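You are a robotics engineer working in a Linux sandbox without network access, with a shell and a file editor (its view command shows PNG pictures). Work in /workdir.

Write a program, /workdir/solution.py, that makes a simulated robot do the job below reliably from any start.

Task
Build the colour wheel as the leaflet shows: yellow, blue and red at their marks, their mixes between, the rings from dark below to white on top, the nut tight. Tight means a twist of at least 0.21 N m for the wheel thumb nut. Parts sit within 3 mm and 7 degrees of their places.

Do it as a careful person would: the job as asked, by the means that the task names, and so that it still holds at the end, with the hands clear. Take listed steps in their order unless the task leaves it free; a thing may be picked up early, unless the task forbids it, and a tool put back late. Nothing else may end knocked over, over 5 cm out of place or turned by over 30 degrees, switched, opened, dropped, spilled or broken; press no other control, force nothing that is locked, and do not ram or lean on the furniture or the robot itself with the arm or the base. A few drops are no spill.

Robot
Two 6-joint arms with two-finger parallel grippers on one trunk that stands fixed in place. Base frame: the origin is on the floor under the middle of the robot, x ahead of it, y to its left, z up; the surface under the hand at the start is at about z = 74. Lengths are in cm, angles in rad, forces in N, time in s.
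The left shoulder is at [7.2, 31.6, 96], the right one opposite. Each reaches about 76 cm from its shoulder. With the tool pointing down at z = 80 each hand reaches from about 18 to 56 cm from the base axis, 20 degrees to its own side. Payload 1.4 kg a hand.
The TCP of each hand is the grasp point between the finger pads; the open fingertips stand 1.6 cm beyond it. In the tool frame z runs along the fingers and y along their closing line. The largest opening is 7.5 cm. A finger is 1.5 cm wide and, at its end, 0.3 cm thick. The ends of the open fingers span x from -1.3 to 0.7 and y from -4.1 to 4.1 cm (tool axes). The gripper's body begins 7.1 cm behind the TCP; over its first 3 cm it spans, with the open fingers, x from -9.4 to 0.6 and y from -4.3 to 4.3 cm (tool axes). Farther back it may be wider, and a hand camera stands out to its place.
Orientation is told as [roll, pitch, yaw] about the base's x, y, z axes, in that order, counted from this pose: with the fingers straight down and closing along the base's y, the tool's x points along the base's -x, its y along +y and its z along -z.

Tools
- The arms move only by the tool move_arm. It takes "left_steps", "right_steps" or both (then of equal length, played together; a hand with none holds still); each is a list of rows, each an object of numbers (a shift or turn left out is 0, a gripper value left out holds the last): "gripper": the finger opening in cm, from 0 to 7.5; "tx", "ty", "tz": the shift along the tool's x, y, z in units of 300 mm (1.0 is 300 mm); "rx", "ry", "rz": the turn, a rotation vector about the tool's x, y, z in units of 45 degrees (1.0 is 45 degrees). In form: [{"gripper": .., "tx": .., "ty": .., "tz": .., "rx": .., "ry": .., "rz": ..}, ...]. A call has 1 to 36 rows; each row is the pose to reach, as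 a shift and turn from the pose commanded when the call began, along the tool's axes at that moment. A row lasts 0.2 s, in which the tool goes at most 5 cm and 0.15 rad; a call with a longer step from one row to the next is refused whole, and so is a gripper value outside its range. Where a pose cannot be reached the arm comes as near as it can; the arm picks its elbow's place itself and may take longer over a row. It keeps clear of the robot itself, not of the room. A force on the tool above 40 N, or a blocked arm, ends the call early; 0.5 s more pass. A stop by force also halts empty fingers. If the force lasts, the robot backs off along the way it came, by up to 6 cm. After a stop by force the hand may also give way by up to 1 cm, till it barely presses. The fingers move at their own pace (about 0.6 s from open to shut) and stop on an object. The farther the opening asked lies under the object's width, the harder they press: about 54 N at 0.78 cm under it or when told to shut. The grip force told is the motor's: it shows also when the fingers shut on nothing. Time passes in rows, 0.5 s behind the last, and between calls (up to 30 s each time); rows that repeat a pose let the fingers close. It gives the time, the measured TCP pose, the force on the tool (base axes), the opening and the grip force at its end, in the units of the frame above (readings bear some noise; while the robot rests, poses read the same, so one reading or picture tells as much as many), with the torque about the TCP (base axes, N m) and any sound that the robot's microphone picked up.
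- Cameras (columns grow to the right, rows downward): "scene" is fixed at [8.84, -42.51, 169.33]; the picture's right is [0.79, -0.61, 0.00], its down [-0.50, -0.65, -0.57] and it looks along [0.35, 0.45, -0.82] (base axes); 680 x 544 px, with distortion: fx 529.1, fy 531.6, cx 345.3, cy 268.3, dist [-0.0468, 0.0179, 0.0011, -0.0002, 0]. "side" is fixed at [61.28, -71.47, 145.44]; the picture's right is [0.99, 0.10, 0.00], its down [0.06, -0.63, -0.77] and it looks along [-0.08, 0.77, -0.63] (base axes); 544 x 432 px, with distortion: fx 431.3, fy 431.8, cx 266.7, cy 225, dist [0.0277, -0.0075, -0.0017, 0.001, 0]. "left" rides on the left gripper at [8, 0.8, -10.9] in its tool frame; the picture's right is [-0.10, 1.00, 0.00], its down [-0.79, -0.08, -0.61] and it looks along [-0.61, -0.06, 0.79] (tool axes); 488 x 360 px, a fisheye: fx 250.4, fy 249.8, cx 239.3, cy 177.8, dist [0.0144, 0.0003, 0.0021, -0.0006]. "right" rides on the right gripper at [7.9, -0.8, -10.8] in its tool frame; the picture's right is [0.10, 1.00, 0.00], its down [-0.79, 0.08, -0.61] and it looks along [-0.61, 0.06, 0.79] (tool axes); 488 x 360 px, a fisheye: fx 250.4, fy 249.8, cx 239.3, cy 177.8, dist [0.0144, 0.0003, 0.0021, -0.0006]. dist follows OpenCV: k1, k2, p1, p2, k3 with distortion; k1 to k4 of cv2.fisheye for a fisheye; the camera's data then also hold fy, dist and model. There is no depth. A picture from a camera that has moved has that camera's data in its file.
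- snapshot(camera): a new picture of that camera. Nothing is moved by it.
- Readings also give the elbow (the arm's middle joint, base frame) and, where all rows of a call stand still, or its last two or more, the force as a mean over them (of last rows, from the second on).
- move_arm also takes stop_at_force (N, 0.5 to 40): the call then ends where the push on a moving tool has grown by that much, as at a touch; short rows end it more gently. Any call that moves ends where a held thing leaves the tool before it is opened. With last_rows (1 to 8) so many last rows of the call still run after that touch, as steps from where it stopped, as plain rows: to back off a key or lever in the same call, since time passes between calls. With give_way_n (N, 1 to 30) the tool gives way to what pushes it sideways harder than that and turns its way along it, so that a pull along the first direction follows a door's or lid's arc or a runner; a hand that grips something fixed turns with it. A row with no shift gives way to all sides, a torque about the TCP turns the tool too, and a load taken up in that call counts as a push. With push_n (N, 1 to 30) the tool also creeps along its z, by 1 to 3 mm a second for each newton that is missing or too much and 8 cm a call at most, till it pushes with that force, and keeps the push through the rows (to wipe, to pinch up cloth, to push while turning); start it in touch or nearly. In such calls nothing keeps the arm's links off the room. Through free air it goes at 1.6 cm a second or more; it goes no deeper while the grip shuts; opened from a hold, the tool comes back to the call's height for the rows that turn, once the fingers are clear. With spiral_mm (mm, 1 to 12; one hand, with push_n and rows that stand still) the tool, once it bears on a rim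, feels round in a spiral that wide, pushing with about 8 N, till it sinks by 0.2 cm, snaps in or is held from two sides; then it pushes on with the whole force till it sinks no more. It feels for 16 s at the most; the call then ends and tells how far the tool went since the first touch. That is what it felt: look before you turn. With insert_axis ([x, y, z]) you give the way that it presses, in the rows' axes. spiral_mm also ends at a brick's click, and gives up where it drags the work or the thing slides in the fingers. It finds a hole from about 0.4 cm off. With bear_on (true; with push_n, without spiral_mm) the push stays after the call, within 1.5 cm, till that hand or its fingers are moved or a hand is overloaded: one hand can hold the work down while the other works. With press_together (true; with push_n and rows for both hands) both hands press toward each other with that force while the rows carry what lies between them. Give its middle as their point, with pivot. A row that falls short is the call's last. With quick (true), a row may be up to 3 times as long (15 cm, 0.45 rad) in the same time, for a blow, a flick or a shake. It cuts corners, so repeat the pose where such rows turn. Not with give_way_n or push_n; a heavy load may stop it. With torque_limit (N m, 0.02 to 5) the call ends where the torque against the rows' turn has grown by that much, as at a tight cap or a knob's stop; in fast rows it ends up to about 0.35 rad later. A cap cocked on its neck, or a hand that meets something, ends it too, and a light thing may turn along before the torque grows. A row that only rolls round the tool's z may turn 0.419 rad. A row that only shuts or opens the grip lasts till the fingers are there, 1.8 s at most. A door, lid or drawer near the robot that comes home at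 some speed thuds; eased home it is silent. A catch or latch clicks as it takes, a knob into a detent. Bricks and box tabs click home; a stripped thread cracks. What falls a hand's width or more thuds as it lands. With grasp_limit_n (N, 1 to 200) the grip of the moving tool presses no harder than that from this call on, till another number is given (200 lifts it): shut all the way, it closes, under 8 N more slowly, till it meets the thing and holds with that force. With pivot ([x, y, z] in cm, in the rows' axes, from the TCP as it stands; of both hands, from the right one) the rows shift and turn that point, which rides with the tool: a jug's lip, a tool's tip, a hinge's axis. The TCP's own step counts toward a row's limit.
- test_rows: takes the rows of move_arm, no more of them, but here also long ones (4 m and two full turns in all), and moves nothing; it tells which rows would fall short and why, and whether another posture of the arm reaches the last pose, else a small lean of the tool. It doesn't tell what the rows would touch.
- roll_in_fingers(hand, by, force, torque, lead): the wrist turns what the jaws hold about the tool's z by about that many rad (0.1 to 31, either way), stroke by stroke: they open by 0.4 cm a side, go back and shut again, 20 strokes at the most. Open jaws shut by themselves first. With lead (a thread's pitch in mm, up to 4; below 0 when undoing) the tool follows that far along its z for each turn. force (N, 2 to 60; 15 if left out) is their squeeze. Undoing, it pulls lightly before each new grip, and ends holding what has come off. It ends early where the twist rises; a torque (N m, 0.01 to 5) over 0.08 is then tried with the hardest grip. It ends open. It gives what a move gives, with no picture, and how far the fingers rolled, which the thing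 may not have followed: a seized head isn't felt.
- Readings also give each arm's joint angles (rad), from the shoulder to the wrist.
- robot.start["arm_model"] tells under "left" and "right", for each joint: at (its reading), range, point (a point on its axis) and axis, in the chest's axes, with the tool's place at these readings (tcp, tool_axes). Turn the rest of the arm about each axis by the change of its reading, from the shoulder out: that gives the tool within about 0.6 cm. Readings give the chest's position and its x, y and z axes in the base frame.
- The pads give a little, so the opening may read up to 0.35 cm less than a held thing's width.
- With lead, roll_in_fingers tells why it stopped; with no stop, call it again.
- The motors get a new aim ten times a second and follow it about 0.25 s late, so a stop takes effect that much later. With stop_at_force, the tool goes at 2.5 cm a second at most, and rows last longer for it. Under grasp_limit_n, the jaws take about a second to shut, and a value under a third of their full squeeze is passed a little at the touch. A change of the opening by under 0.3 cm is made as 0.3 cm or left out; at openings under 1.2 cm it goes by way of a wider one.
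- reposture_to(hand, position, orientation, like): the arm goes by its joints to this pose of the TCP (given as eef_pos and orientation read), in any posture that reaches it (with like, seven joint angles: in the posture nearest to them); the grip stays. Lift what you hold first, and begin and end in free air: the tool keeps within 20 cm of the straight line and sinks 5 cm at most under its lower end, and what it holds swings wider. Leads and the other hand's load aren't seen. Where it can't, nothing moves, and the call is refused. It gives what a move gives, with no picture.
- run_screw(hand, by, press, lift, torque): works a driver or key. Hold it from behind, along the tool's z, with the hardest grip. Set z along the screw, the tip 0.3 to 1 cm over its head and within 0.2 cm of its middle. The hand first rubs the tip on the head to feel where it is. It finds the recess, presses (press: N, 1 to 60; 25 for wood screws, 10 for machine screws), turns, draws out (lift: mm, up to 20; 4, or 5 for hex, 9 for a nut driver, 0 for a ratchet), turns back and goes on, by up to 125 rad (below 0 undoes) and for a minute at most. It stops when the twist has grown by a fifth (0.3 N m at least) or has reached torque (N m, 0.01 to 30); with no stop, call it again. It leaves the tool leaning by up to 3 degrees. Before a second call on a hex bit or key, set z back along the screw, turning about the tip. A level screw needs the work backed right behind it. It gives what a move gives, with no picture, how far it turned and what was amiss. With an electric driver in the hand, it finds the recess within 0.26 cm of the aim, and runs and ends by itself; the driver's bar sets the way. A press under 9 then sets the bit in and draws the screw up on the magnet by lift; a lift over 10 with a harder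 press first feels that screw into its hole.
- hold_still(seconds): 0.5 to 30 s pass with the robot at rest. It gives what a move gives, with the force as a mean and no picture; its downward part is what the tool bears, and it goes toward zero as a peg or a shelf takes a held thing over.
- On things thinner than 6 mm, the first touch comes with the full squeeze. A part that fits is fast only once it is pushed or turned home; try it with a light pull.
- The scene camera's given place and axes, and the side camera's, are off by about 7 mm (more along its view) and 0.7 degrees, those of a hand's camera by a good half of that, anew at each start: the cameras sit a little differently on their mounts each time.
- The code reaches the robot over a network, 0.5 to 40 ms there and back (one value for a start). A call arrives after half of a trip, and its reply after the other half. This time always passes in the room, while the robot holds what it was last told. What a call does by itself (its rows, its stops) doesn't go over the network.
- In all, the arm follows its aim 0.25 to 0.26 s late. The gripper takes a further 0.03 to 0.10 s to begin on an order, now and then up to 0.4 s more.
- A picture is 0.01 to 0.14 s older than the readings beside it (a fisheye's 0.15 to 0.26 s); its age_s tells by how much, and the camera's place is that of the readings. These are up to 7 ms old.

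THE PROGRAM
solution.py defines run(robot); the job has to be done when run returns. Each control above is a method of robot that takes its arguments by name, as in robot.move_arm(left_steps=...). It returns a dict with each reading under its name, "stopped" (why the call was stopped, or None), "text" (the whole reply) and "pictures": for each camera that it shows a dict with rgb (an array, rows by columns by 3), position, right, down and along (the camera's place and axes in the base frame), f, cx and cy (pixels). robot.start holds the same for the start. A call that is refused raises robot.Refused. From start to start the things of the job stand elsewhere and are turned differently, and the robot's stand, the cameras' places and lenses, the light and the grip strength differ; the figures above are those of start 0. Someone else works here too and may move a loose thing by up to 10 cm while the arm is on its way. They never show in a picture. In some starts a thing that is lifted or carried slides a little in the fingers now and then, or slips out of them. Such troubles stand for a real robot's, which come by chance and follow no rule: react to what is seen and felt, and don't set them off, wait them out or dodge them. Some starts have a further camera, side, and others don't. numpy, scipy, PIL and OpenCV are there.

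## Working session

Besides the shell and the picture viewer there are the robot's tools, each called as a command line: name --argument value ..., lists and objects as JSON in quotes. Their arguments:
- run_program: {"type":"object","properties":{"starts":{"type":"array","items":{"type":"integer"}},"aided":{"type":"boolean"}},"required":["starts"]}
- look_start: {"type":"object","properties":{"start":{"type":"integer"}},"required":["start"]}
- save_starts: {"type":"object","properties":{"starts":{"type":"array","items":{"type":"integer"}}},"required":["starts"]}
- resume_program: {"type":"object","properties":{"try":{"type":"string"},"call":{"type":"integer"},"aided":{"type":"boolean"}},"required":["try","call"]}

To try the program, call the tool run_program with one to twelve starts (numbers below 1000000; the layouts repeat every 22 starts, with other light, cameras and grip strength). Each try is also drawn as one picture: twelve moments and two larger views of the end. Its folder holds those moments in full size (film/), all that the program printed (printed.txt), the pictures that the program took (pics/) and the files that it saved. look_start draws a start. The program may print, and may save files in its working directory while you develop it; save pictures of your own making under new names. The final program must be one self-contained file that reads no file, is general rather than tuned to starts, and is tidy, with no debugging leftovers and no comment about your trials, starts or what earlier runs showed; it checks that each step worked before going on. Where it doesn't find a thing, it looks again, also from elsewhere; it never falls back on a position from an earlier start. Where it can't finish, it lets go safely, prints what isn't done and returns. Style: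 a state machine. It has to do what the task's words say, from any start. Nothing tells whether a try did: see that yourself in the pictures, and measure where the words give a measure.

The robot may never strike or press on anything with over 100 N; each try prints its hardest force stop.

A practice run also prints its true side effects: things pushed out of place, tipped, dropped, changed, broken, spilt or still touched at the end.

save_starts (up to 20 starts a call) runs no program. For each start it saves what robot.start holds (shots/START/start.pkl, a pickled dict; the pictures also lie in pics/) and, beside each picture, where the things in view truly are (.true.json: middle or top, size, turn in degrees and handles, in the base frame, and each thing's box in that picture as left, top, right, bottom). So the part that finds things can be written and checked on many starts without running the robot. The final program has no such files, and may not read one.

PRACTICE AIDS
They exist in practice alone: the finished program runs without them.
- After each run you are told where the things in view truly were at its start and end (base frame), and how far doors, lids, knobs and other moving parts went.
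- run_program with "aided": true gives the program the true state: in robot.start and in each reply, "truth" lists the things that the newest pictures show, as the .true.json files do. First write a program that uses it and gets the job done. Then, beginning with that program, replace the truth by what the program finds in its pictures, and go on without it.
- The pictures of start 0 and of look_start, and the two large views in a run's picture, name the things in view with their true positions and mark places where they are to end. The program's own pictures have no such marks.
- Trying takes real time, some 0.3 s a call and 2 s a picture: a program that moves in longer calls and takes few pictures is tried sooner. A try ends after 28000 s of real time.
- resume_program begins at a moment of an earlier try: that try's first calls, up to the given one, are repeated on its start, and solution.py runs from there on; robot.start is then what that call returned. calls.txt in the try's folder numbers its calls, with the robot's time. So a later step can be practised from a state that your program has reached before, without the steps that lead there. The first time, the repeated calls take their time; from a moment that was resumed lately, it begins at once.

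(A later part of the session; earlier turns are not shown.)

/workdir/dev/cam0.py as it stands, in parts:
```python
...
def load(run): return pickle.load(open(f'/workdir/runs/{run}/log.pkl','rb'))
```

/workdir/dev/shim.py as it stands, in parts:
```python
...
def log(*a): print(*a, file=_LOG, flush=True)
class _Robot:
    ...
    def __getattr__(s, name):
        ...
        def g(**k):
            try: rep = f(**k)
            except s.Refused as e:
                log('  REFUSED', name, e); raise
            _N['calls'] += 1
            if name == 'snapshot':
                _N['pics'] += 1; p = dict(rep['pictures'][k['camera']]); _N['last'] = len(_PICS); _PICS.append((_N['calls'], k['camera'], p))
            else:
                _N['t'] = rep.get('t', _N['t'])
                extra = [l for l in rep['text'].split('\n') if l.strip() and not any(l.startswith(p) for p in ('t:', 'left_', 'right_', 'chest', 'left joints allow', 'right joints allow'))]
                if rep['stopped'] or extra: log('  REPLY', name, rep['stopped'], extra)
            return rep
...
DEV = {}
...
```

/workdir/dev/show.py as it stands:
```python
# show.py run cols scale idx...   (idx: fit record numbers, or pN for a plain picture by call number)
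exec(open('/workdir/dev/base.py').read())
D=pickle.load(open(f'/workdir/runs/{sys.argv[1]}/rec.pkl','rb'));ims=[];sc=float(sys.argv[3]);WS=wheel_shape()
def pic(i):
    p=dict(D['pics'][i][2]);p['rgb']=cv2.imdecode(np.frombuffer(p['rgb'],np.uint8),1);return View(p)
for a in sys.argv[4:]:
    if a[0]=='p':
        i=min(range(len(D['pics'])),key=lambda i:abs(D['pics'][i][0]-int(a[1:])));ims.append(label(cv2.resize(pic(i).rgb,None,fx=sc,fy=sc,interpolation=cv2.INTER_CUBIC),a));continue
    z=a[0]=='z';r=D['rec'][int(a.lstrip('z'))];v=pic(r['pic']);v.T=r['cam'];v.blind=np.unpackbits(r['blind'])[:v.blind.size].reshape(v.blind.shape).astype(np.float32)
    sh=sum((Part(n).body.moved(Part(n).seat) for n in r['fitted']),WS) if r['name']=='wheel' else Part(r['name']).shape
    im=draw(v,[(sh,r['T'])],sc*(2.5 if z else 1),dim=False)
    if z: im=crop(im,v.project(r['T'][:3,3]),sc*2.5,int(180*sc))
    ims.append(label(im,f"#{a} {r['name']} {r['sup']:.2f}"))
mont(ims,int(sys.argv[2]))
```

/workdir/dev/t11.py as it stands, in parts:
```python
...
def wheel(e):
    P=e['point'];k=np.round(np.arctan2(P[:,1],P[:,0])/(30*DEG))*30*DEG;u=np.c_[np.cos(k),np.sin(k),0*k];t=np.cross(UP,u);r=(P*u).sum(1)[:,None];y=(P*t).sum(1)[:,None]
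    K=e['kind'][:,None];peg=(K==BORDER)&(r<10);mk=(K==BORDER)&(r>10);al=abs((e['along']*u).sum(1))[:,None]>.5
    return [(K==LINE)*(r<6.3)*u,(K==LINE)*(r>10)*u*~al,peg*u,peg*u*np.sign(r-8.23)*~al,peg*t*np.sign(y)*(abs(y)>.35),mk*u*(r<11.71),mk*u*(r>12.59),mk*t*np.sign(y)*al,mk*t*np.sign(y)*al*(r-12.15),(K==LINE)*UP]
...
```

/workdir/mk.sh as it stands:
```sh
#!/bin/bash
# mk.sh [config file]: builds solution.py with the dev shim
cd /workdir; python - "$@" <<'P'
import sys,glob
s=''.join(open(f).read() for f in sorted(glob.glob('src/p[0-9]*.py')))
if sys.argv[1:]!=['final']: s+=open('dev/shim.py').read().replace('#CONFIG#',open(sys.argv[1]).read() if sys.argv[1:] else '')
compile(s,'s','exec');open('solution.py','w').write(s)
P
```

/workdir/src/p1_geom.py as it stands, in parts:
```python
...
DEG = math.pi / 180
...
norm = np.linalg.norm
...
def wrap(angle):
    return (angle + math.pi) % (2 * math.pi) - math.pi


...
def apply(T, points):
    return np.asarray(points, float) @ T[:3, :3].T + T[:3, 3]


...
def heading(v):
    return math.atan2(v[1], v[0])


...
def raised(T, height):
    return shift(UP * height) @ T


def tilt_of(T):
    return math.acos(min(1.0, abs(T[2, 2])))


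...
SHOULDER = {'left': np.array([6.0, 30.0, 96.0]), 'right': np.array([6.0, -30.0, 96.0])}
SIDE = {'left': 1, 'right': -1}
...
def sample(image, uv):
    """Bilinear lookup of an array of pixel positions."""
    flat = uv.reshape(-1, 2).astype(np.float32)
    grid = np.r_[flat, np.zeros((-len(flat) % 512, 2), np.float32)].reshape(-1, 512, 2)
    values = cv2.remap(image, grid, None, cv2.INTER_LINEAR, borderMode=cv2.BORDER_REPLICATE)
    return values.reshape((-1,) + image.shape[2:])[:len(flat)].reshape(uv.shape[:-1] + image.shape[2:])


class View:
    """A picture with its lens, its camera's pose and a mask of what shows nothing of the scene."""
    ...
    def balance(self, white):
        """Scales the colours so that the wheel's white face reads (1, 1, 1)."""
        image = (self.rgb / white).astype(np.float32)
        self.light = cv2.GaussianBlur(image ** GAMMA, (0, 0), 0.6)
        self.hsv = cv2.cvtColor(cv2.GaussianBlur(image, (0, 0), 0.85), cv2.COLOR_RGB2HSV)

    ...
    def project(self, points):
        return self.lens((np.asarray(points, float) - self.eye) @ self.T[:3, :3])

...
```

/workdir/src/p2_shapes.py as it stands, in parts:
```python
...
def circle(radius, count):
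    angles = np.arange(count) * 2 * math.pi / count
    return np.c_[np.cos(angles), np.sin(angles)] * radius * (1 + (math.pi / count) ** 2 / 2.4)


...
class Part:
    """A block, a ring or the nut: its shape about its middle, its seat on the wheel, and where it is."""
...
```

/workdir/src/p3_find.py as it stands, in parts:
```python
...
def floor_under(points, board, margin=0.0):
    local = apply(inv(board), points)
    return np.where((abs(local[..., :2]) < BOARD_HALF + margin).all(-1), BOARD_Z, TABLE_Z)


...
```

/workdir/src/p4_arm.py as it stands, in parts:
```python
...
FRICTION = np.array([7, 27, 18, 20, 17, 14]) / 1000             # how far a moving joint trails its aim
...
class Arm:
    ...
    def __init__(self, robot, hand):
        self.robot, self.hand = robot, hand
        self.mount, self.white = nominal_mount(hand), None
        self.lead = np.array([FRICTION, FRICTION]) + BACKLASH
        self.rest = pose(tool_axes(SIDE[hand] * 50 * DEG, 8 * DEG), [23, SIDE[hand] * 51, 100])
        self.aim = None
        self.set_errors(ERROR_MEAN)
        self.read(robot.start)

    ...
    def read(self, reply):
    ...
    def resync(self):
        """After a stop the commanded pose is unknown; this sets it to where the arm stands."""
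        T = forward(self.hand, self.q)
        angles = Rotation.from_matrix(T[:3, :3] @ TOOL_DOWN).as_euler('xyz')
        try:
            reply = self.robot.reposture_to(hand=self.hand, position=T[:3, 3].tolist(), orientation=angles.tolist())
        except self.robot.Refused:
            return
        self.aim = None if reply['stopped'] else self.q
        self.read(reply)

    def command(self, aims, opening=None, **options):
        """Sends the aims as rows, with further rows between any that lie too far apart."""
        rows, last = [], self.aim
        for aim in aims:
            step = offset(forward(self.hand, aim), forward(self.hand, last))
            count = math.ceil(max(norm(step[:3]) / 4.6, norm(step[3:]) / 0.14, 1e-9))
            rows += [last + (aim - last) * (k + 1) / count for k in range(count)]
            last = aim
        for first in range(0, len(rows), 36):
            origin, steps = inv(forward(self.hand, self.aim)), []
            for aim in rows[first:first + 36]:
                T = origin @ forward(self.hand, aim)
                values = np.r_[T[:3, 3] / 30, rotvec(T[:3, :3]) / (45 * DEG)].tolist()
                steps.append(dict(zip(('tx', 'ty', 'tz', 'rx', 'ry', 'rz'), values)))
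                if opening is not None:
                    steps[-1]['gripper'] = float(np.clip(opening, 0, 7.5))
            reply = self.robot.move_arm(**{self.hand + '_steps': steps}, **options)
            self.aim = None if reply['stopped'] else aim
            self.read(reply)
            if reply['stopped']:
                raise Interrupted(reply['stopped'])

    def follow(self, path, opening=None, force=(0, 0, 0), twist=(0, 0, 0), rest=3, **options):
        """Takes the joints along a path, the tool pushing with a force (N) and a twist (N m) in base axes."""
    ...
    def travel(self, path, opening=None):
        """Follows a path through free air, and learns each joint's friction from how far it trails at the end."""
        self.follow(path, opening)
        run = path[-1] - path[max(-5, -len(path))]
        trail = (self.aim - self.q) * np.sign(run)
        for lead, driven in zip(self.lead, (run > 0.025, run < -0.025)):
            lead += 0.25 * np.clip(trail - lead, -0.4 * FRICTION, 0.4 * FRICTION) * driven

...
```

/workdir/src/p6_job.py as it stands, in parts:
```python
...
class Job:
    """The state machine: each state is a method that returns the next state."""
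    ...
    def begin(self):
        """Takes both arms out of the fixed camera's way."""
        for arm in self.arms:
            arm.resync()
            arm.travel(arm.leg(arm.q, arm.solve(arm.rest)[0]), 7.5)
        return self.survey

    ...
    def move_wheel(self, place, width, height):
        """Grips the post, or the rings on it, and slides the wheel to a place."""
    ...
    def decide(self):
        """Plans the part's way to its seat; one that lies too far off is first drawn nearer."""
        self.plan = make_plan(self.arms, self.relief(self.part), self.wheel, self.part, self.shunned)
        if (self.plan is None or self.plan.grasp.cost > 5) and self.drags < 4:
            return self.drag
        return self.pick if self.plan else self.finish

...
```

View /workdir/v/leaf.png

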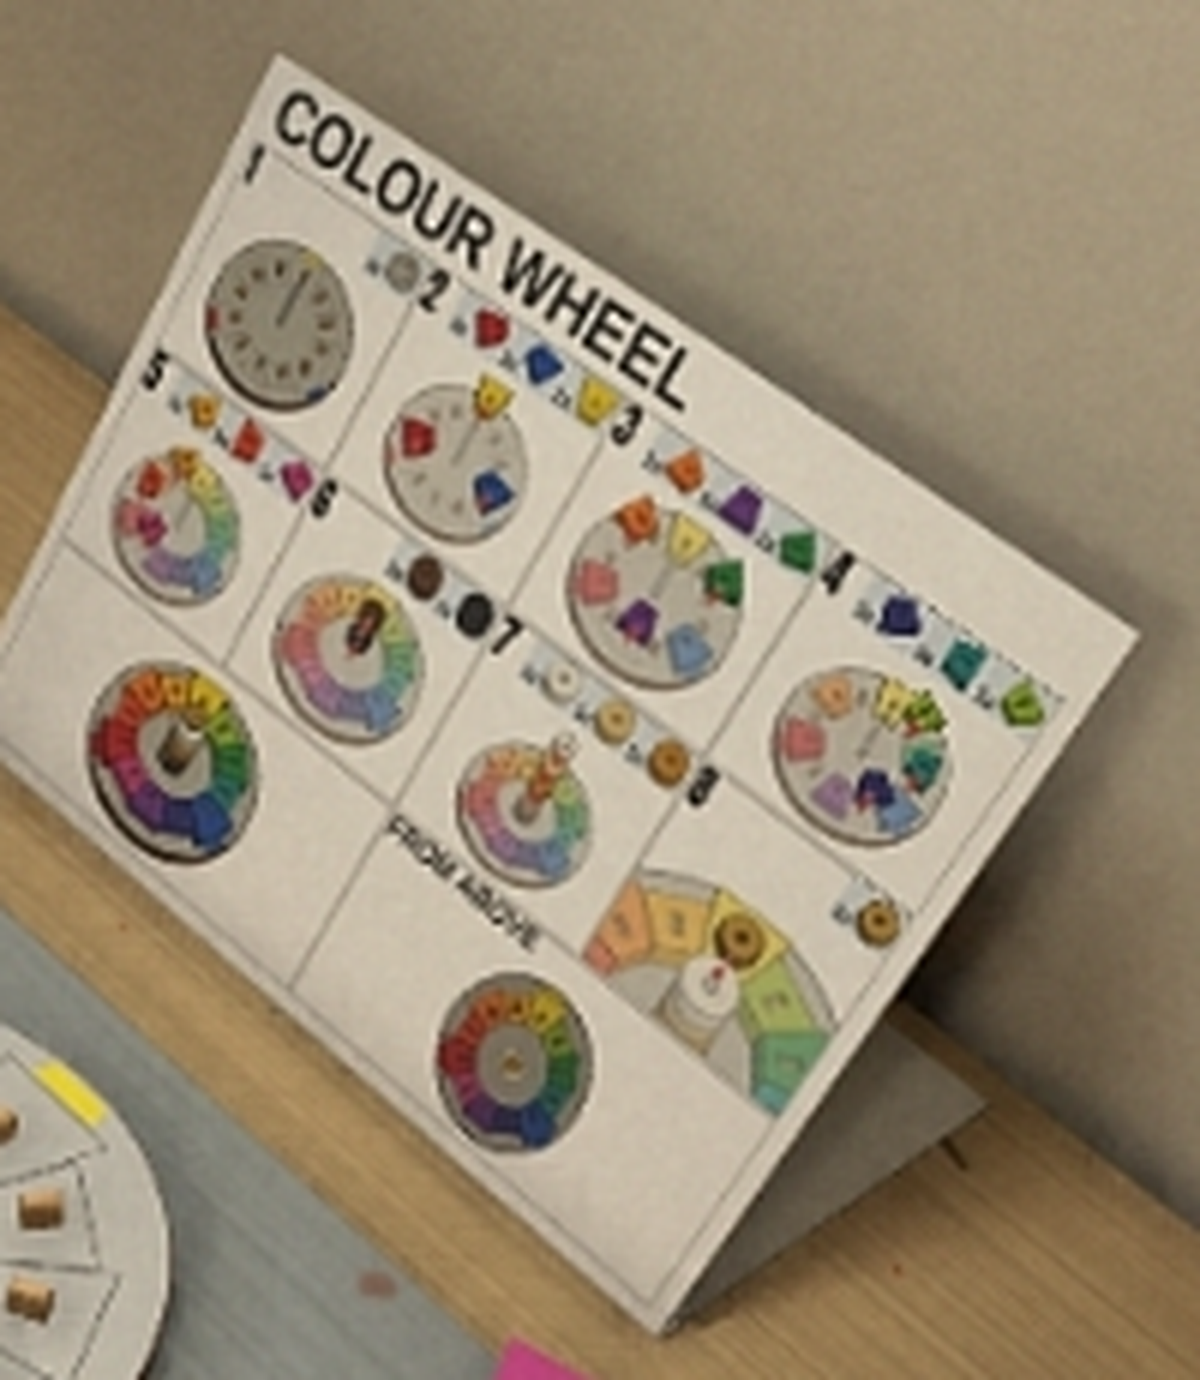

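```bash
cd /workdir; cat > dev/t23.py <<'P'
exec(open('/workdir/dev/base.py').read())
# trail at the end of long free moves
for run in ('010_start6','010_start1'):
    D=pickle.load(open(f'/workdir/runs/{run}/rec.pkl','rb'))
    for h in SIDE:
        r=np.array([np.r_[c['call'],(c['aim']-c['q'])*1000] for c in D['cmd'] if c['hand']==h and len(c['path'])>14 and c['force'] is None and c['aim'] is not None])
        if run=='010_start1' and h=='left':
            print('after',np.percentile(abs(r[r[:,0]>146,1:]),[50,90,100],axis=0).round());r=r[r[:,0]<146]
        print(run,h,len(r),np.percentile(abs(r[:,1:]),[50,90,100],axis=0).round().tolist())
D=pickle.load(open(f'/workdir/runs/010_start6/rec.pkl','rb'))
for c in D['cmd']:
    if c['call'] in (141,142,143,166,167,168): print(c['call'],c['hand'],'goal',c['path'][-1],'aim',c['aim'],'q',c['q'])
D=pickle.load(open(f'/workdir/runs/010_start1/rec.pkl','rb'))
for c in D['cmd']:
    if c['call'] in (143,144,145,147): print(c['call'],c['hand'],'goal',c['path'][-1],'aim',c['aim'],'q',c['q'])
L=pickle.load(open('/workdir/dev/lay.pkl','rb'))
for n in range(20):
    W,B,Dd=L[n];o=[]
    for k,T in Dd.items():
        h=min(SIDE,key=lambda h:norm((T[:3,3]-SHOULDER[h])[:2]));v=T[:3,3]-SHOULDER[h];d=norm(v[:2])
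        if d>60: o.append(f"{k[:3]}{d:.0f}/a{wrap(heading(T[:3,0])-heading(v))/DEG:.0f}/t{tilt_of(T)/DEG:.0f}/z{T[2,3]:.1f}")
    print(n,*o)
P
python dev/t23.py; sed -n '/^S drag orange c140/,+14p' runs/010_start6/log.txt | cut -c1-160
```

```text
010_start6 left 14 [[11.0, 26.0, 19.0, 26.0, 22.0, 17.0], [13.0, 35.0, 27.0, 37.0, 24.0, 21.0], [14.0, 37.0, 31.0, 40.0, 26.0, 23.0]]
010_start6 right 26 [[10.0, 31.0, 20.0, 24.0, 21.0, 14.0], [12.0, 37.0, 33.0, 33.0, 24.0, 19.0], [14.0, 42.0, 39.0, 37.0, 25.0, 21.0]]
after [[ 24.  49. 113. 129.  59.  31.]
 [ 68.  81. 140. 136.  84.  85.]
 [ 70.  92. 147. 137.  84.  87.]]
010_start1 left 19 [[8.0, 29.0, 15.0, 18.0, 16.0, 14.0], [11.0, 38.0, 22.0, 22.0, 20.0, 17.0], [14.0, 41.0, 25.0, 27.0, 24.0, 22.0]]
010_start1 right 29 [[10.0, 25.0, 14.0, 26.0, 23.0, 19.0], [14.0, 38.0, 22.0, 32.0, 27.0, 23.0], [14.0, 41.0, 37.0, 34.0, 27.0, 27.0]]
142 right goal [0.15 1.14 1.04 0.14 1.53 1.45] aim [0.16 1.17 1.06 0.11 1.56 1.47] q [0.15 1.2  1.03 0.09 1.53 1.46]
167 right goal [0.13 1.11 1.09 0.11 1.53 1.45] aim [0.14 1.15 1.11 0.09 1.56 1.47] q [0.13 1.17 1.08 0.07 1.53 1.45]
143 left goal [-0.48  1.05  0.93  0.82  1.87  0.78] aim [-0.49  1.11  0.95  0.81  1.85  0.77] q [-0.48  1.06  0.96  0.78  1.87  0.78]
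144 left goal [-0.48  1.07  0.96  0.77  1.87  0.78] aim [-0.49  1.11  0.96  0.79  1.85  0.76] q [-0.48  1.06  0.96  0.78  1.87  0.78]
145 left goal [-0.48  1.06  0.96  0.78  1.87  0.78] aim [-0.49  1.09  0.96  0.79  1.85  0.77] q [-0.48  1.06  0.95  0.78  1.87  0.78]
147 left goal [-0.47  1.03  0.88  0.89  1.87  0.78] aim [-0.48  1.    0.86  0.91  1.85  0.77] q [-0.47  0.95  1.06  0.75  1.87  0.78]
0 ora61/a140/t0/z76.1 ver69/a153/t27/z75.8 mag69/a-7/t0/z76.1 bla62/a-25/t0/z76.0 whi61/a-20/t0/z76.0
1 vio61/a51/t0/z76.1 ver62/a2/t0/z76.1 mag65/a-21/t19/z75.9
2 ora67/a42/t0/z76.0 vio64/a-162/t0/z76.1 mag65/a-122/t0/z76.1
3 ora64/a-88/t0/z76.1 vio68/a122/t18/z75.7 ver67/a-31/t18/z75.8
4 ver61/a161/t0/z76.1 mag64/a74/t0/z76.1
5 ora62/a-64/t0/z76.1 vio67/a-75/t17/z75.9 ver65/a-163/t0/z76.1 mag64/a154/t0/z76.1
6 ora68/a146/t21/z75.8 vio68/a-97/t19/z75.8 ver67/a-29/t20/z75.8
7 ora66/a126/t0/z76.1 vio67/a-63/t0/z76.0 ver62/a-46/t0/z76.1
8 ora64/a-161/t0/z76.1 vio67/a61/t15/z75.8 mag64/a-110/t0/z76.1
9 ora62/a177/t0/z76.1 ver67/a-23/t0/z76.1 mag65/a-3/t0/z76.1
10 ora64/a35/t0/z76.1 vio62/a-43/t0/z76.1 ver65/a-53/t11/z75.5
11 vio66/a13/t0/z76.1 mag65/a-77/t0/z76.1
12 ora62/a-131/t0/z76.1 vio65/a-31/t0/z76.1 ver70/a-74/t0/z76.1 mag62/a-174/t15/z75.6 bla62/a15/t0/z76.0
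13 vio66/a27/t0/z76.1 ver70/a91/t0/z76.0 mag64/a-82/t0/z76.1 bla62/a-25/t0/z76.0 whi61/a-23/t0/z76.0
14 ora64/a-15/t0/z76.1 vio65/a-166/t0/z76.1 ver61/a130/t0/z76.1
15 ora63/a10/t0/z76.1 ver65/a-5/t0/z76.1 mag61/a114/t0/z76.1
16 ora64/a179/t0/z76.1 vio64/a69/t0/z76.1 ver65/a101/t0/z76.1
17 vio68/a91/t24/z75.7 ver67/a20/t20/z75.8 mag66/a-30/t0/z76.0 bla60/a-1/t0/z76.0
18 ora61/a22/t0/z76.1 vio66/a154/t0/z76.1 ver60/a-65/t12/z75.4 mag64/a94/t0/z76.1
19 ora63/a-130/t0/z76.1 vio62/a170/t0/z76.1 ver64/a98/t0/z76.1 mag61/a94/t0/z76.1
S drag orange c140 t364 
  c142 r n47 at [ 70.53 -15.3   78.05] miss [ 0.2   0.1  -2.62  0.45  0.09 -0.48] op0.00
   #51 orange 0.91/36 [-0.42 -0.2   0.37 -1.16  0.79 -0.22]
  c144 r n3 at [ 70.44 -15.57  77.93] miss [ 0.53  0.03 -0.1   0.17 -1.45 -0.43] op0.00
  c145 r n2 at [ 70.51 -15.55  77.9 ] miss [ 0.07  0.02 -0.04  0.16 -0.89  0.04] F [-0. -0. -4.] op0.00
  c146 r n20 at [ 62.09 -22.81  76.37] miss [-0.54 -0.36 -1.67 -0.8   0.42 -0.04] F [-1.46 -1.37 -4.  ] op0.00
  c147 r n7 at [ 62.01 -22.96  79.63] miss [-0.08 -0.14 -0.74 -0.02  0.71 -0.15] op0.00
S inspect orange c147 t389 
  c148 r n25 at [ 61.55 -22.64  88.01] miss [ 0.06 -0.19  0.13 -0.1  -0.21 -0.03] op7.50
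   #52 black 0.93/47 [-0.54  0.35 -0.1   0.92 -0.    4.02]
   #53 orange 0.00/0 [   0.      0.      0.    -36.83   -3.46 -114.16]
S survey orange c149 t396 
  c150 r n22 at [ 22.62 -50.88  99.93] miss [-0.38  0.12 -0.07  0.04  0.69  1.2 ] op7.50
   found {'orange': (0.94, [72.0, -15.0]), 'violet': (0.9, [72.0, 44.0]), 'green': (0.98, [43.0, 26.0]), 'indigo': (0.72, [43.0, -41.0]), 'teal': (0.92, [53.0, 
S choose orange c151 t402 
```

```bash
cd /workdir; python - <<'P'
import re
s=open('src/p4_arm.py').read()
s=s.replace("""        self.aim = None
        self.set_errors""","""        self.aim, self.astray = None, True
        self.set_errors""")
s=s.replace('''        """After a stop the commanded pose is unknown; this sets it to where the arm stands."""''','''        """After a stop or a row that fell short the commanded pose is unknown; this sets it to where the arm stands."""''')
s=s.replace("""        self.aim = None if reply['stopped'] else self.q
        self.read(reply)
""","""        self.aim, self.astray = None if reply['stopped'] else self.q, bool(reply['stopped'])
        self.read(reply)
""")
s=s.replace("""            self.aim = None if reply['stopped'] else aim
            self.read(reply)
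""","""            self.aim = None if reply['stopped'] else aim
            self.astray |= bool(reply['stopped']) or 'out of reach' in reply['text']
            self.read(reply)
""")
s=s.replace("""        self.follow(path, opening)
        run =""","""        if self.astray:
            self.resync()
        self.follow(path, opening)
        self.astray |= (abs(self.aim - self.q) > FRICTION + 0.035).any()
        run =""")
open('src/p4_arm.py','w').write(s)
s=open('src/p6_job.py').read()
s=s.replace("""            arm.resync()
            arm.travel(arm.leg""","""            arm.travel(arm.leg""")
open('src/p6_job.py','w').write(s)
s=open('dev/shim.py').read()
s=s.replace("""if l.strip() and not any(l.startswith(p) for p in ('t:', 'left_', 'right_', 'chest', 'left joints allow', 'right joints allow'))]""","""if l.strip() and not any(l.startswith(p) for p in ('t:', 'left_', 'right_', 'chest', 'left joints allow', 'right joints allow'))]
                if name == 'reposture_to': log('  RESYNC', k['hand'])""")
open('dev/shim.py','w').write(s)
P
grep -n "joints allow" dev/shim.py | cut -c1-80
cat > dev/c3.py <<'P'
def _setup(job):
    job.parts=[p for p in job.parts if p.name not in('vermilion','magenta')]
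    for a in job.arms: a.astray=True
DEV.update(resume=('010_start1',351),state='choose',setup=_setup,max_states=60)
P
./mk.sh dev/c3.py; cat runs/010_start1/calls.txt | sed -n 348,354p
```

```text
21:                extra = [l for l in rep['text'].split('\n') if l.strip() and 
348 927.2 s move_arm
349 929.8 s move_arm
350 932.8 s move_arm
351 932.8 s snapshot
352 937.9 s move_arm
353 937.9 s snapshot
354 940.8 s move_arm
```

resume_program --try "010_start1" --call 351

```text
start 1: the program ran to its end; ended at 1287 s after 141 calls; force stops 0; side effects: tone white is still touched; tone white does not stay where it was left; picture: runs/011_start1/film.png
truly, at the start (base frame, cm): wheel base middle [54.0, 1.0, 80.8], turned -90.0 degrees; yellow colour block middle [53.5, 29.6, 76.1], turned -130.0 degrees; lime colour block middle [45.1, -30.2, 76.1], turned 57.0 degrees; green colour block middle [38.3, 18.7, 75.8], turned 171.0 degrees; teal colour block middle [52.9, -19.0, 76.1], turned -99.0 degrees; blue colour block middle [48.6, 43.6, 76.1], turned 93.0 degrees; indigo colour block middle [39.6, -44.8, 74.9], turned 72.0 degrees; violet colour block middle [66.6, 21.7, 76.1], turned -47.0 degrees; magenta colour block middle [69.7, -42.9, 75.9], turned -124.0 degrees; red colour block middle [38.7, -17.2, 75.8], turned -164.0 degrees; vermilion colour block middle [67.5, 32.5, 76.1], turned -86.0 degrees; orange colour block middle [60.7, -25.9, 76.1], turned -94.0 degrees; amber colour block middle [36.9, 30.0, 75.5], turned -47.0 degrees; black tone ring middle [62.0, -19.0, 76.0], turned -90.0 degrees; umber tone ring middle [53.0, 21.0, 76.0], turned -90.0 degrees; ochre tone ring middle [51.9, -45.3, 74.8], turned 55.0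 degrees
truly, at the end (base frame, cm): wheel base middle [45.6, 1.3, 80.8], turned -75.0 degrees; yellow colour block middle [54.1, 3.6, 77.9], turned -75.0 degrees; lime colour block middle [53.4, -0.9, 77.9], turned -106.0 degrees; green colour block middle [51.5, -4.8, 77.9], turned -136.0 degrees; teal colour block middle [47.6, -6.6, 77.9], turned -166.0 degrees; blue colour block middle [43.2, -7.3, 77.9], turned 165.0 degrees; indigo colour block middle [39.8, -4.5, 77.9], turned 135.0 degrees; violet colour block middle [37.3, -1.0, 77.9], turned 104.0 degrees; magenta colour block middle [69.5, -43.1, 75.8], turned -122.0 degrees; red colour block middle [39.3, 7.5, 77.9], turned 44.0 degrees; vermilion colour block middle [67.1, 32.4, 76.1], turned -86.0 degrees; orange colour block middle [47.8, 9.4, 77.9], turned -15.0 degrees; amber colour block middle [51.3, 7.0, 77.9], turned -45.0 degrees; black tone ring middle [45.5, 1.2, 77.8], turned -61.0 degrees; umber tone ring middle [45.5, 1.3, 79.4], turned -120.0 degrees; ochre tone ring middle [45.6, 1.3, 81.0], turned 159.0 degrees
Not done: white, nut
```

```bash
cd /workdir; grep -v "joints allow" runs/011_start1/log.txt | sed -n '/^S inspect black/,/^S inspect umber/p' | cut -c1-140; grep -E "^S |OVER|MISS" runs/011_start1/log.txt | sed -n '/^S inspect umber/,/^S inspect white/p' | cut -c1-130 | grep -vE "^S (choose|decide|inspect)"; sed -n '/^S pick white/,$p' runs/011_start1/log.txt | cut -c1-140
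```

```text
S inspect black c351 t0 
  RESYNC left
  c353 l n26 at [ 23.05  50.94 100.32] miss [ 0.05 -0.06  0.32  0.5  -0.13 -0.24] op7.50
  RESYNC right
  c355 r n22 at [ 57.91 -17.95  88.38] miss [-0.05  0.04  0.08  0.18  0.25  0.38] op7.48
   #0 black 1.00/49 [-0.07 -0.05 -0.03 -0.1  -0.35 -1.9 ]
S decide black c356 t947 
S pick black c356 t947 right cost1.4 lean30 finalTrue op6.2 stopNone at[ 60.21 -17.6   76.12] tilt0
  c357 r n7 at [ 59.9  -17.7   80.92] miss [ 0.08  0.    0.46  0.28 -0.38 -0.05] op6.18
   #1 black 0.98/49 [-0.05  0.09  0.09 -0.13 -0.33  0.51]
  c359 r n11 at [ 60.08 -17.37  77.9 ] miss [ 0.31  0.24  0.36  0.08 -0.53  0.18] op6.18
  c360 r n11 at [ 59.69 -17.64  77.46] miss [ 0.23  0.22  0.28 -0.06 -0.47  0.26] op6.18
  c361 grip (0,) op4.17 51.8
  c362 r n6 at [ 59.13 -17.69  79.27] miss [-0.57 -0.03 -1.19 -0.15  1.68 -0.06] op4.17
   #2 black 0.93/35 [ 0.06  0.02  0.06 -0.08  0.05  0.01]
S fit_ring black c363 t963 
  c364 r n16 at [43.79  2.63 90.63] miss [-0.1  -0.09 -0.6  -0.32  0.52  0.06] op4.17
  c365 r n11 at [44.03  2.94 89.69] miss [ 0.14  0.22  0.46  0.18 -0.51  0.2 ] op4.17
   #3 black 0.83/29 [-0.    0.    0.01 -0.02  0.25 -0.01]
   #4 wheel 0.74/311 [-0.11 -0.2   0.1   0.08 -0.04  0.19]
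   MISS [ 0.47  0.26  1.06 -0.21 -0.21  0.02]
  c367 r n11 at [43.66  2.48 89.23] miss [ 0.04  0.22  0.35  0.12 -0.37  0.3 ] op4.17
   #5 black 0.84/30 [-0.    0.   -0.    0.11 -0.06 -0.07]
   #6 wheel 0.72/299 [ 0.01 -0.04  0.07  0.06  0.05 -0.12]
   MISS [-0.11  0.1   0.62 -0.12 -0.03  0.22]
  c369 r n11 at [43.86  2.49 87.93] miss [ 0.1   0.26  0.27  0.02 -0.45  0.41] op4.17
   OVER [ 0.08  0.01 -0.68 -0.13 -0.02  0.11]
  c370 r n19 at [43.89  2.7  79.28] miss [ 0.04  0.21 -0.64  0.14 -0.07 -0.16] op4.17
  c371 r n1 at [43.89  2.7  79.28] miss [0. 0. 0. 0. 0. 0.] op4.17
  c372 grip (5.67,) op5.67 0.0
  c373 r n6 at [43.58  2.52 81.54] miss [-0.31 -0.18 -0.74 -0.7   0.81  0.12] op5.67
S check black c373 t991 
   #7 wheel 0.74/332 [ 0.09  0.1   0.09  0.23 -0.22  0.11]
   #8 black 0.76/37 [ 0.06  0.12  0.08  0.1  -0.67  0.46]
S choose black c374 t991 
S inspect umber c374 t991 
S pick umber c378 t1006 left cost0.6 lean20 finalTrue op6.2 stopNone at[51.23 22.57 75.89] tilt0
S fit_ring umber c384 t1018 
   MISS [-0.04  0.03  0.31 -0.05 -0.07  0.28]
   OVER [ 0.05  0.01 -0.76 -0.14  0.16  0.03]
S check umber c392 t1042 
S pick ochre c396 t1054 right cost0.9 lean25 finalTrue op6.2 stopNone at[ 50.4  -43.86  74.86] tilt0
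S fit_ring ochre c403 t1072 
   MISS [ 0.21 -0.13  0.99  0.43  0.56  0.08]
   OVER [-0.09  0.15 -0.07 -0.03 -0.08 -0.36]
   OVER [-0.08  0.16 -0.12  0.04 -0.09 -0.49]
   MISS [-0.13  0.03  0.67  0.17 -0.05 -0.07]
   OVER [-0.02 -0.05 -0.68 -0.1   0.05 -0.32]
S check ochre c415 t1108 
S drag sand c420 t1121 
S survey sand c428 t1146 
S pick sand c432 t1156 left cost0.5 lean20 finalTrue op6.2 stopNone at[42.24 31.59 75.83] tilt0
S fit_ring sand c438 t1169 
   MISS [ 0.3  -0.07  0.65  0.38 -0.3   0.41]
   OVER [-0.31 -0.01 -0.17  0.1   0.64 -0.42]
   OVER [-0.28 -0.06 -0.21 -0.02  0.63 -0.45]
   MISS [-0.03  0.11  0.78 -0.33  0.25 -0.12]
   OVER [-0.09 -0.   -0.52  0.33  0.08  0.42]
S check sand c450 t1201 
S pick white c453 t1209 left cost1.0 lean25 finalTrue op6.2 stopNone at[60.53 40.74 75.81] tilt0
  c454 l n5 at [60.24 40.83 80.03] miss [ 0.04  0.17 -0.11  0.02  0.44  0.15] op6.17
   #38 white 0.76/40 [-0.13 -0.04  0.    0.31 -0.43  1.3 ]
  c456 l n11 at [60.26 40.67 77.46] miss [ 0.18  0.06  0.32  0.03 -0.22 -0.1 ] op6.17
  c457 l n11 at [60.17 40.61 77.18] miss [ 0.27  0.06  0.36 -0.2  -0.22 -0.23] op6.17
  c458 grip (0,) op4.17 51.9
  c459 l n6 at [59.97 40.58 79.25] miss [-0.29 -0.04 -0.95 -0.18  1.2  -0.  ] op4.17
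   #39 white 0.69/25 [ 0.05 -0.01 -0.04 -0.04  0.76  0.02]
S fit_ring white c460 t1224 
  c461 l n19 at [44.13  3.16 90.72] miss [ 0.15  0.13 -0.54  0.46  0.71  0.41] op4.17
  c462 l n11 at [43.98  3.08 89.45] miss [0.   0.05 0.2  0.01 0.02 0.36] op4.17
   #40 white 0.57/21 [ 0.01 -0.01  0.    0.12  0.2  -0.08]
   #41 white 0.58/20 [-0.01 -0.02  0.02  0.69 -0.04 -0.66]
   #42 wheel 0.69/360 [-0.08  0.11  0.13 -0.07  0.05  0.09]
   MISS [ 0.13 -0.01  0.75 -0.78 -0.25  0.56]
  c464 l n11 at [43.97  3.2  87.99] miss [0.07 0.08 0.08 0.11 0.19 0.42] op4.17
   OVER [ 0.02  0.07 -0.71 -0.05  0.2   0.06]
  c465 l n7 at [43.95  3.22 86.81] miss [-0.02  0.03  1.21  0.03  0.03 -0.01] op4.17
  c466 l n1 at [44.05  3.15 85.64] miss [ 0.1  -0.07 -1.17 -0.14 -0.19 -0.01] op4.17
  c467 grip (5.67,) op5.67 0.1
  c468 l n6 at [43.76  3.38 88.08] miss [-0.13  0.24 -0.53  0.34  0.44  0.17] op5.67
S check white c468 t1246 
   #43 wheel 0.66/368 [ 0.1   0.02  0.11  0.   -0.11 -0.07]
   #44 white 0.48/23 [ 0.1   0.07  0.12 -0.48 -0.85  0.1 ]
S choose white c469 t1246 
S inspect white c469 t1246 
  c470 l n9 at [42.16  4.29 95.81] miss [-0.04 -0.15 -0.43  0.14  0.27  0.02] op7.47
   #45 white 0.59/28 [ 0.16 -0.05  0.04 -0.18 -1.92  4.5 ]
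S decide white c471 t1250 
S pick white c471 t1250 left cost0.7 lean20 finalTrue op6.2 stopNone at[44.24  2.97 84.14] tilt2
  c472 l n6 at [43.64  3.33 88.16] miss [-0.34  0.17 -0.29  0.33  0.89 -0.18] op6.17
   #46 white 0.46/20 [-0.2   0.03  0.06 -0.4   0.87  0.18]
S inspect white c473 t1253 
  c474 l n9 at [42.38  4.55 96.26] miss [ 0.03  0.16 -0.03  0.18  0.06  0.11] op7.47
   #47 white 0.61/29 [-0.02  0.09 -0.07 -0.35  0.05  2.42]
S decide white c475 t1256 
S pick white c475 t1256 left cost0.6 lean20 finalTrue op6.2 stopNone at[44.22  3.07 84.08] tilt2
  c476 l n6 at [43.86  3.18 88.77] miss [-0.1  -0.07  0.38  0.07 -0.13  0.06] op6.17
   #48 white 0.54/26 [-0.15 -0.05  0.17  0.04  0.5   0.32]
S inspect white c477 t1259 
  c478 l n6 at [42.23  4.32 96.13] miss [-0.11 -0.17 -0.09 -0.09  0.09 -0.19] op7.47
   #49 white 0.62/32 [ 0.   -0.1   0.01  0.22 -0.09  0.86]
S decide white c479 t1262 
S pick white c479 t1262 left cost0.7 lean20 finalTrue op6.2 stopNone at[44.22  2.97 84.09] tilt2
  c480 l n6 at [44.04  2.86 88.29] miss [ 0.08 -0.28 -0.12 -0.3  -0.21  0.36] op6.17
   #50 white 0.53/25 [-0.14  0.01  0.02  0.07  0.38  0.24]
S inspect white c481 t1265 
  c482 l n6 at [42.19  4.19 96.15] miss [-0.15 -0.19 -0.09 -0.09  0.31 -0.09] op7.47
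   #51 white 0.60/32 [-0.03  0.02 -0.06 -0.4   0.56  4.99]
S decide white c483 t1268 
S pick white c483 t1268 left cost0.7 lean20 finalTrue op6.2 stopNone at[44.19  2.99 84.03] tilt1
  c484 l n6 at [43.98  3.13 88.55] miss [ 0.05 -0.01  0.21 -0.19  0.1   0.36] op6.17
   #52 white 0.57/25 [-0.12 -0.01  0.13 -0.08  0.25  0.85]
  c486 l n11 at [43.99  3.06 85.62] miss [ 0.17 -0.08  0.15 -0.16 -0.15  0.38] op6.17
  c487 grip (0,) op4.17 52.5
  c488 l n6 at [43.96  3.14 88.41] miss [ 0.02  0.14 -0.21  0.24  0.23  0.03] op4.17
   #53 white 0.58/20 [-0.04 -0.03 -0.02  0.12  1.74 -0.06]
   #54 white 0.07/3 [-1.02  0.03 -0.64 -0.2  -2.54 -0.01]
S fit_ring white c489 t1279 
  c490 l n9 at [44.    3.13 91.18] miss [ 0.02 -0.11 -0.04  0.1   0.1  -0.25] op4.17
  c491 l n11 at [44.18  3.29 89.32] miss [ 0.21  0.05  0.1  -0.13 -0.13  0.33] op4.17
   #55 white 0.51/16 [ 0.18 -0.02  0.04  0.08 -0.51 -0.03]
   #56 white 0.20/7 [-0.72 -0.   -0.25  0.3  12.9  -0.25]
   #57 wheel 0.68/362 [-0.11 -0.01  0.1  -0.01  0.04  0.1 ]
S finish white c492 t1287 
END {'calls': 492, 'pics': 42, 't': 1287.2, 'states': 51, 'last': 41, 'ho': 464}
```

```bash
cd /workdir; sed -n '/^S inspect sand/,/^S pick sand/p' runs/011_start1/log.txt | cut -c1-200; python dev/show.py 011_start1 3 1.1 z38 z40 z44 z45 z46 42
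```

```text
S inspect sand c416 t1108 
  c418 r n31 at [ 23.07 -51.11 100.32] miss [ 0.07 -0.11  0.32 -0.42 -0.16  0.12] op7.46
  c419 l n15 at [44.24 31.61 87.58] miss [-0.18 -0.05 -0.47 -0.18  1.03 -0.07] op7.47
   #25 sand 0.89/44 [-0.17 -0.01 -0.05 -0.54  0.66  3.44]
S decide sand c420 t1121 
S drag sand c420 t1121 
  c421 l n22 at [40.62 31.83 81.  ] miss [ 0.12 -0.08  0.01 -0.23  0.08 -0.04] op0.00
   #26 sand 0.87/43 [-0.15  0.04  0.09  0.11  0.28  0.42]
  c423 l n6 at [40.68 31.79 78.28] miss [ 0.33 -0.16  0.19 -0.77 -0.39  0.06] op0.00
  c424 l n2 at [40.63 31.75 78.17] miss [-0.05 -0.04 -0.1  -0.14  0.02 -0.06] F [-0. -0. -4.] op0.00
  c425 l n20 at [29.17 32.05 77.25] miss [-1.18 -0.03 -0.84  0.68  2.63 -0.14] F [-2.    0.03 -4.  ] op0.00
  c426 l n7 at [29.29 32.18 81.48] miss [ 0.12  0.12  0.24  0.37 -0.55 -0.03] op0.00
S inspect sand c426 t1140 
  c427 l n22 at [32.65 31.84 87.61] miss [-0.27  0.06 -0.49  0.28  1.23  0.24] op7.46
   #27 sand 0.00/0 [ 0.  0.  0.  0. -0.  0.]
S survey sand c428 t1146 
  c429 l n13 at [ 22.9   50.89 100.02] miss [-0.1  -0.11  0.02  0.32  0.45  0.1 ] op7.46
   found {'sand': (0.94, [42.0, 31.0]), 'white': (0.7, [60.0, 41.0]), 'nut': (0.79, [51.0, -26.0])}
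S choose sand c430 t1151 
S inspect sand c430 t1151 
  c431 l n15 at [44.32 31.41 88.2 ] miss [ 0.06 -0.05 -0.03  0.17  0.42 -0.17] op7.46
   #28 sand 0.88/43 [-0.07  0.1  -0.18 -0.54  0.28 -0.86]
S decide sand c432 t1156 
S pick sand c432 t1156 left cost0.5 lean20 finalTrue op6.2 stopNone at[42.24 31.59 75.83] tilt0
```

View /workdir/v/a.png

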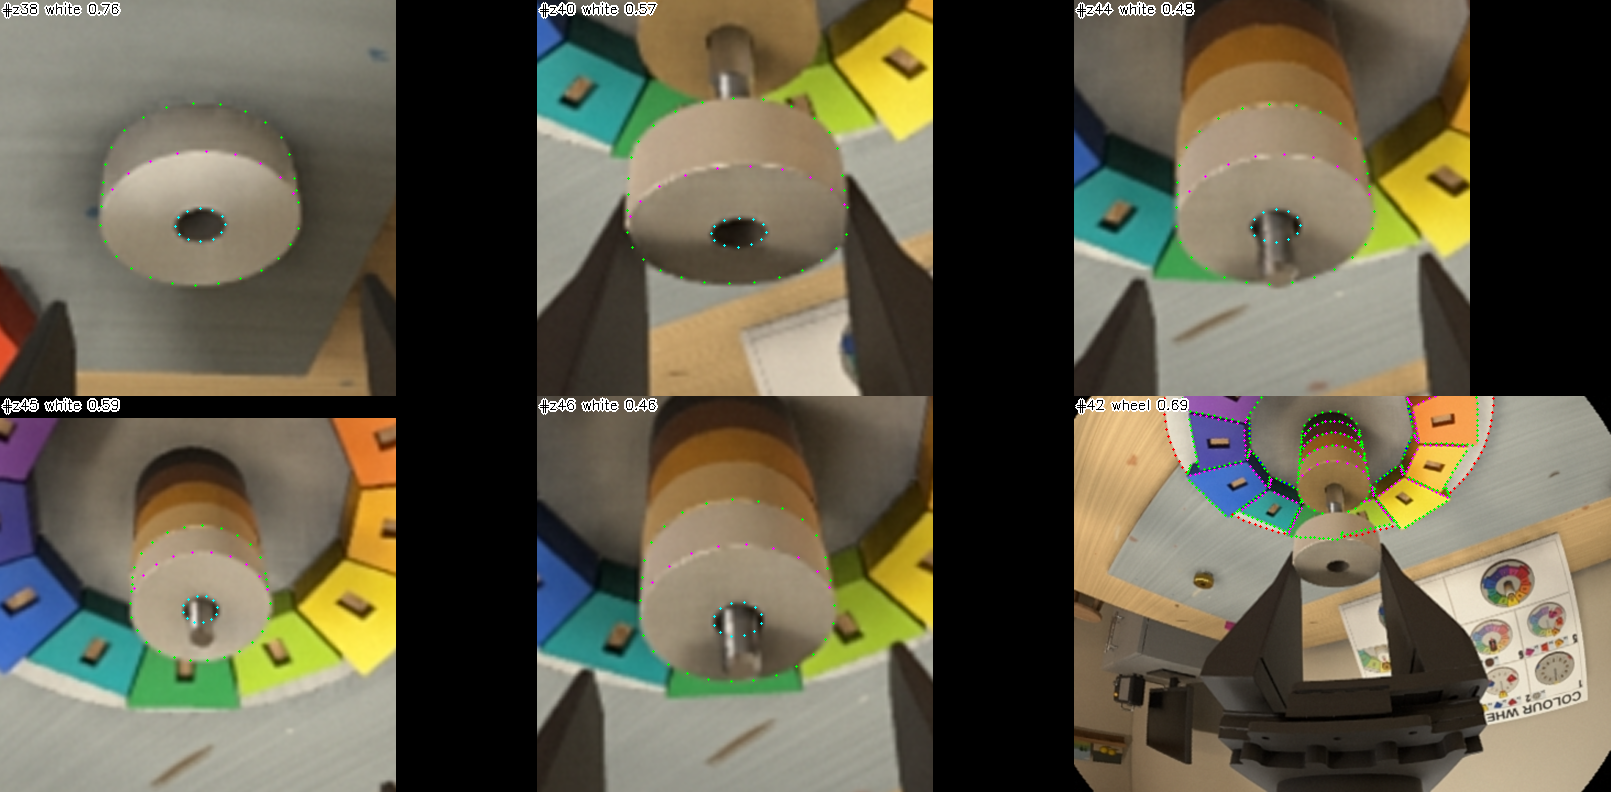

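```bash
cd /workdir; cat > dev/t24.py <<'P'
exec(open('/workdir/dev/base.py').read())
D=pickle.load(open(f'/workdir/runs/{sys.argv[1]}/rec.pkl','rb'))
def view(r):
    p=dict(D['pics'][r['pic']][2]);p['rgb']=cv2.imdecode(np.frombuffer(p['rgb'],np.uint8),1);v=View(p);v.T=r['cam']
    if r['white'] is not None: v.balance(r['white'])
    v.blind=np.unpackbits(r['blind'])[:v.blind.size].reshape(v.blind.shape).astype(np.float32);return v
for r in D['rec']:
    if r['name'] in sys.argv[2:] and r['sup']>.3:
        v=view(r);P=Part(r['name']);T=r['T'];w=P.width/2
        top=apply(T,np.c_[circle(w*.75,16),np.full(16,P.height/2)]);c=circle(w,32);side=apply(T,np.c_[c,np.zeros(32)]);side=side[((side-T[:3,3])*(v.eye-side)).sum(1)>0.2*w*norm(v.eye-T[:3,3])]
        f=lambda X:np.percentile(sample(v.hsv,v.project(X)),[10,50,90],axis=0).T.round(2).tolist()
        print(r['i'],r['name'],round(r['sup'],2),'top',np.array(f(top)).ravel(),'side',np.array(f(side)).ravel())
P
python dev/t24.py 011_start1 white sand | awk 'NR%2==1' | cut -c1-170
cat > dev/c4.py <<'P'
def _exp(s):
    s.move_wheel(s.wheel[:3,3]+[0,-12,0],4.25,4.0)
    log('wheel',s.wheel[:3,3],heading(s.wheel[:3,0])/DEG)
    return s.choose
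def _nut(s):
    return s.finish
def _setup(job):
    job.parts=[p for p in job.parts if p.name not in('vermilion','magenta')]
    for p in job.parts: p.fitted|=p.name=='white'
Job.exp=_exp;Job.fit_nut=_nut
DEV.update(resume=('011_start1',469),state='exp',setup=_setup,max_states=8)
P
python - <<'P'
s=open('/workdir/src/p6_job.py').read()
s=s.replace('''        """Plans the part's way to its seat; one that lies too far off is first drawn nearer."""
''','''        """Plans the part's way to its seat; one that lies too far off is first drawn nearer."""
        corners = apply(self.part.T, self.part.corners)
        self.part.T = raised(self.part.T, np.clip((floor_under(corners, self.board, -1.0) - corners[:, 2]).max(), -0.3, 0.7))
''')
open('/workdir/src/p6_job.py','w').write(s)
P
./mk.sh dev/c4.py
```

```text
Traceback (most recent call last):
  File "/workdir/dev/t24.py", line 12, in <module>
    print(r['i'],r['name'],round(r['sup'],2),'top',np.array(f(top)).ravel(),'side',np.array(f(side)).ravel())
                                                                                            ~^^^^^^
  File "/workdir/dev/t24.py", line 11, in <lambda>
    f=lambda X:np.percentile(sample(v.hsv,v.project(X)),[10,50,90],axis=0).T.round(2).tolist()
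                             ~~~~~~^^^^^^^^^^^^^^^^^^^^
  File "/workdir/src/p1_geom.py", line 159, in sample
    values = cv2.remap(image, grid, None, cv2.INTER_LINEAR, borderMode=cv2.BORDER_REPLICATE)
cv2.error: OpenCV(4.12.0) /io/opencv/modules/imgproc/src/imgwarp.cpp:1703: error: (-215:Assertion failed) !_map1.empty() in function 'remap'
```

resume_program --try "011_start1" --call 469

```text
start 1: the program ran to its end; ended at 1264 s after 6 calls; force stops 0; side effects: tone umber is still touched; tone ochre is still touched; tone light ochre is still touched; picture: runs/012_start1/film.png
truly, at the start (base frame, cm): wheel base middle [54.0, 1.0, 80.8], turned -90.0 degrees; yellow colour block middle [53.5, 29.6, 76.1], turned -130.0 degrees; lime colour block middle [45.1, -30.2, 76.1], turned 57.0 degrees; green colour block middle [38.3, 18.7, 75.8], turned 171.0 degrees; teal colour block middle [52.9, -19.0, 76.1], turned -99.0 degrees; blue colour block middle [48.6, 43.6, 76.1], turned 93.0 degrees; indigo colour block middle [39.6, -44.8, 74.9], turned 72.0 degrees; violet colour block middle [66.6, 21.7, 76.1], turned -47.0 degrees; magenta colour block middle [69.7, -42.9, 75.9], turned -124.0 degrees; red colour block middle [38.7, -17.2, 75.8], turned -164.0 degrees; vermilion colour block middle [67.5, 32.5, 76.1], turned -86.0 degrees; orange colour block middle [60.7, -25.9, 76.1], turned -94.0 degrees; amber colour block middle [36.9, 30.0, 75.5], turned -47.0 degrees; black tone ring middle [62.0, -19.0, 76.0], turned -90.0 degrees; umber tone ring middle [53.0, 21.0, 76.0], turned -90.0 degrees; ochre tone ring middle [51.9, -45.3, 74.8], turned 55.0 degrees
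truly, at the end (base frame, cm): wheel base middle [45.7, -7.9, 80.8], turned -79.0 degrees; yellow colour block middle [54.4, -6.3, 77.9], turned -79.0 degrees; lime colour block middle [53.4, -10.6, 77.9], turned -110.0 degrees; green colour block middle [51.2, -14.4, 77.9], turned -140.0 degrees; teal colour block middle [47.2, -15.9, 77.9], turned -170.0 degrees; blue colour block middle [42.7, -16.2, 77.9], turned 161.0 degrees; indigo colour block middle [39.5, -13.2, 77.9], turned 130.0 degrees; violet colour block middle [37.3, -9.5, 77.9], turned 100.0 degrees; magenta colour block middle [69.5, -43.1, 75.8], turned -122.0 degrees; red colour block middle [39.9, -1.2, 77.9], turned 40.0 degrees; vermilion colour block middle [67.1, 32.4, 76.1], turned -86.0 degrees; orange colour block middle [48.5, 0.1, 77.9], turned -20.0 degrees; amber colour block middle [51.9, -2.6, 77.9], turned -50.0 degrees; black tone ring middle [45.6, -7.9, 77.8], turned -65.0 degrees; umber tone ring middle [45.7, -7.9, 79.6], turned -118.0 degrees; ochre tone ring middle [45.7, -7.9, 81.2], turned 160.0 degrees
Not done: nut, nut
```

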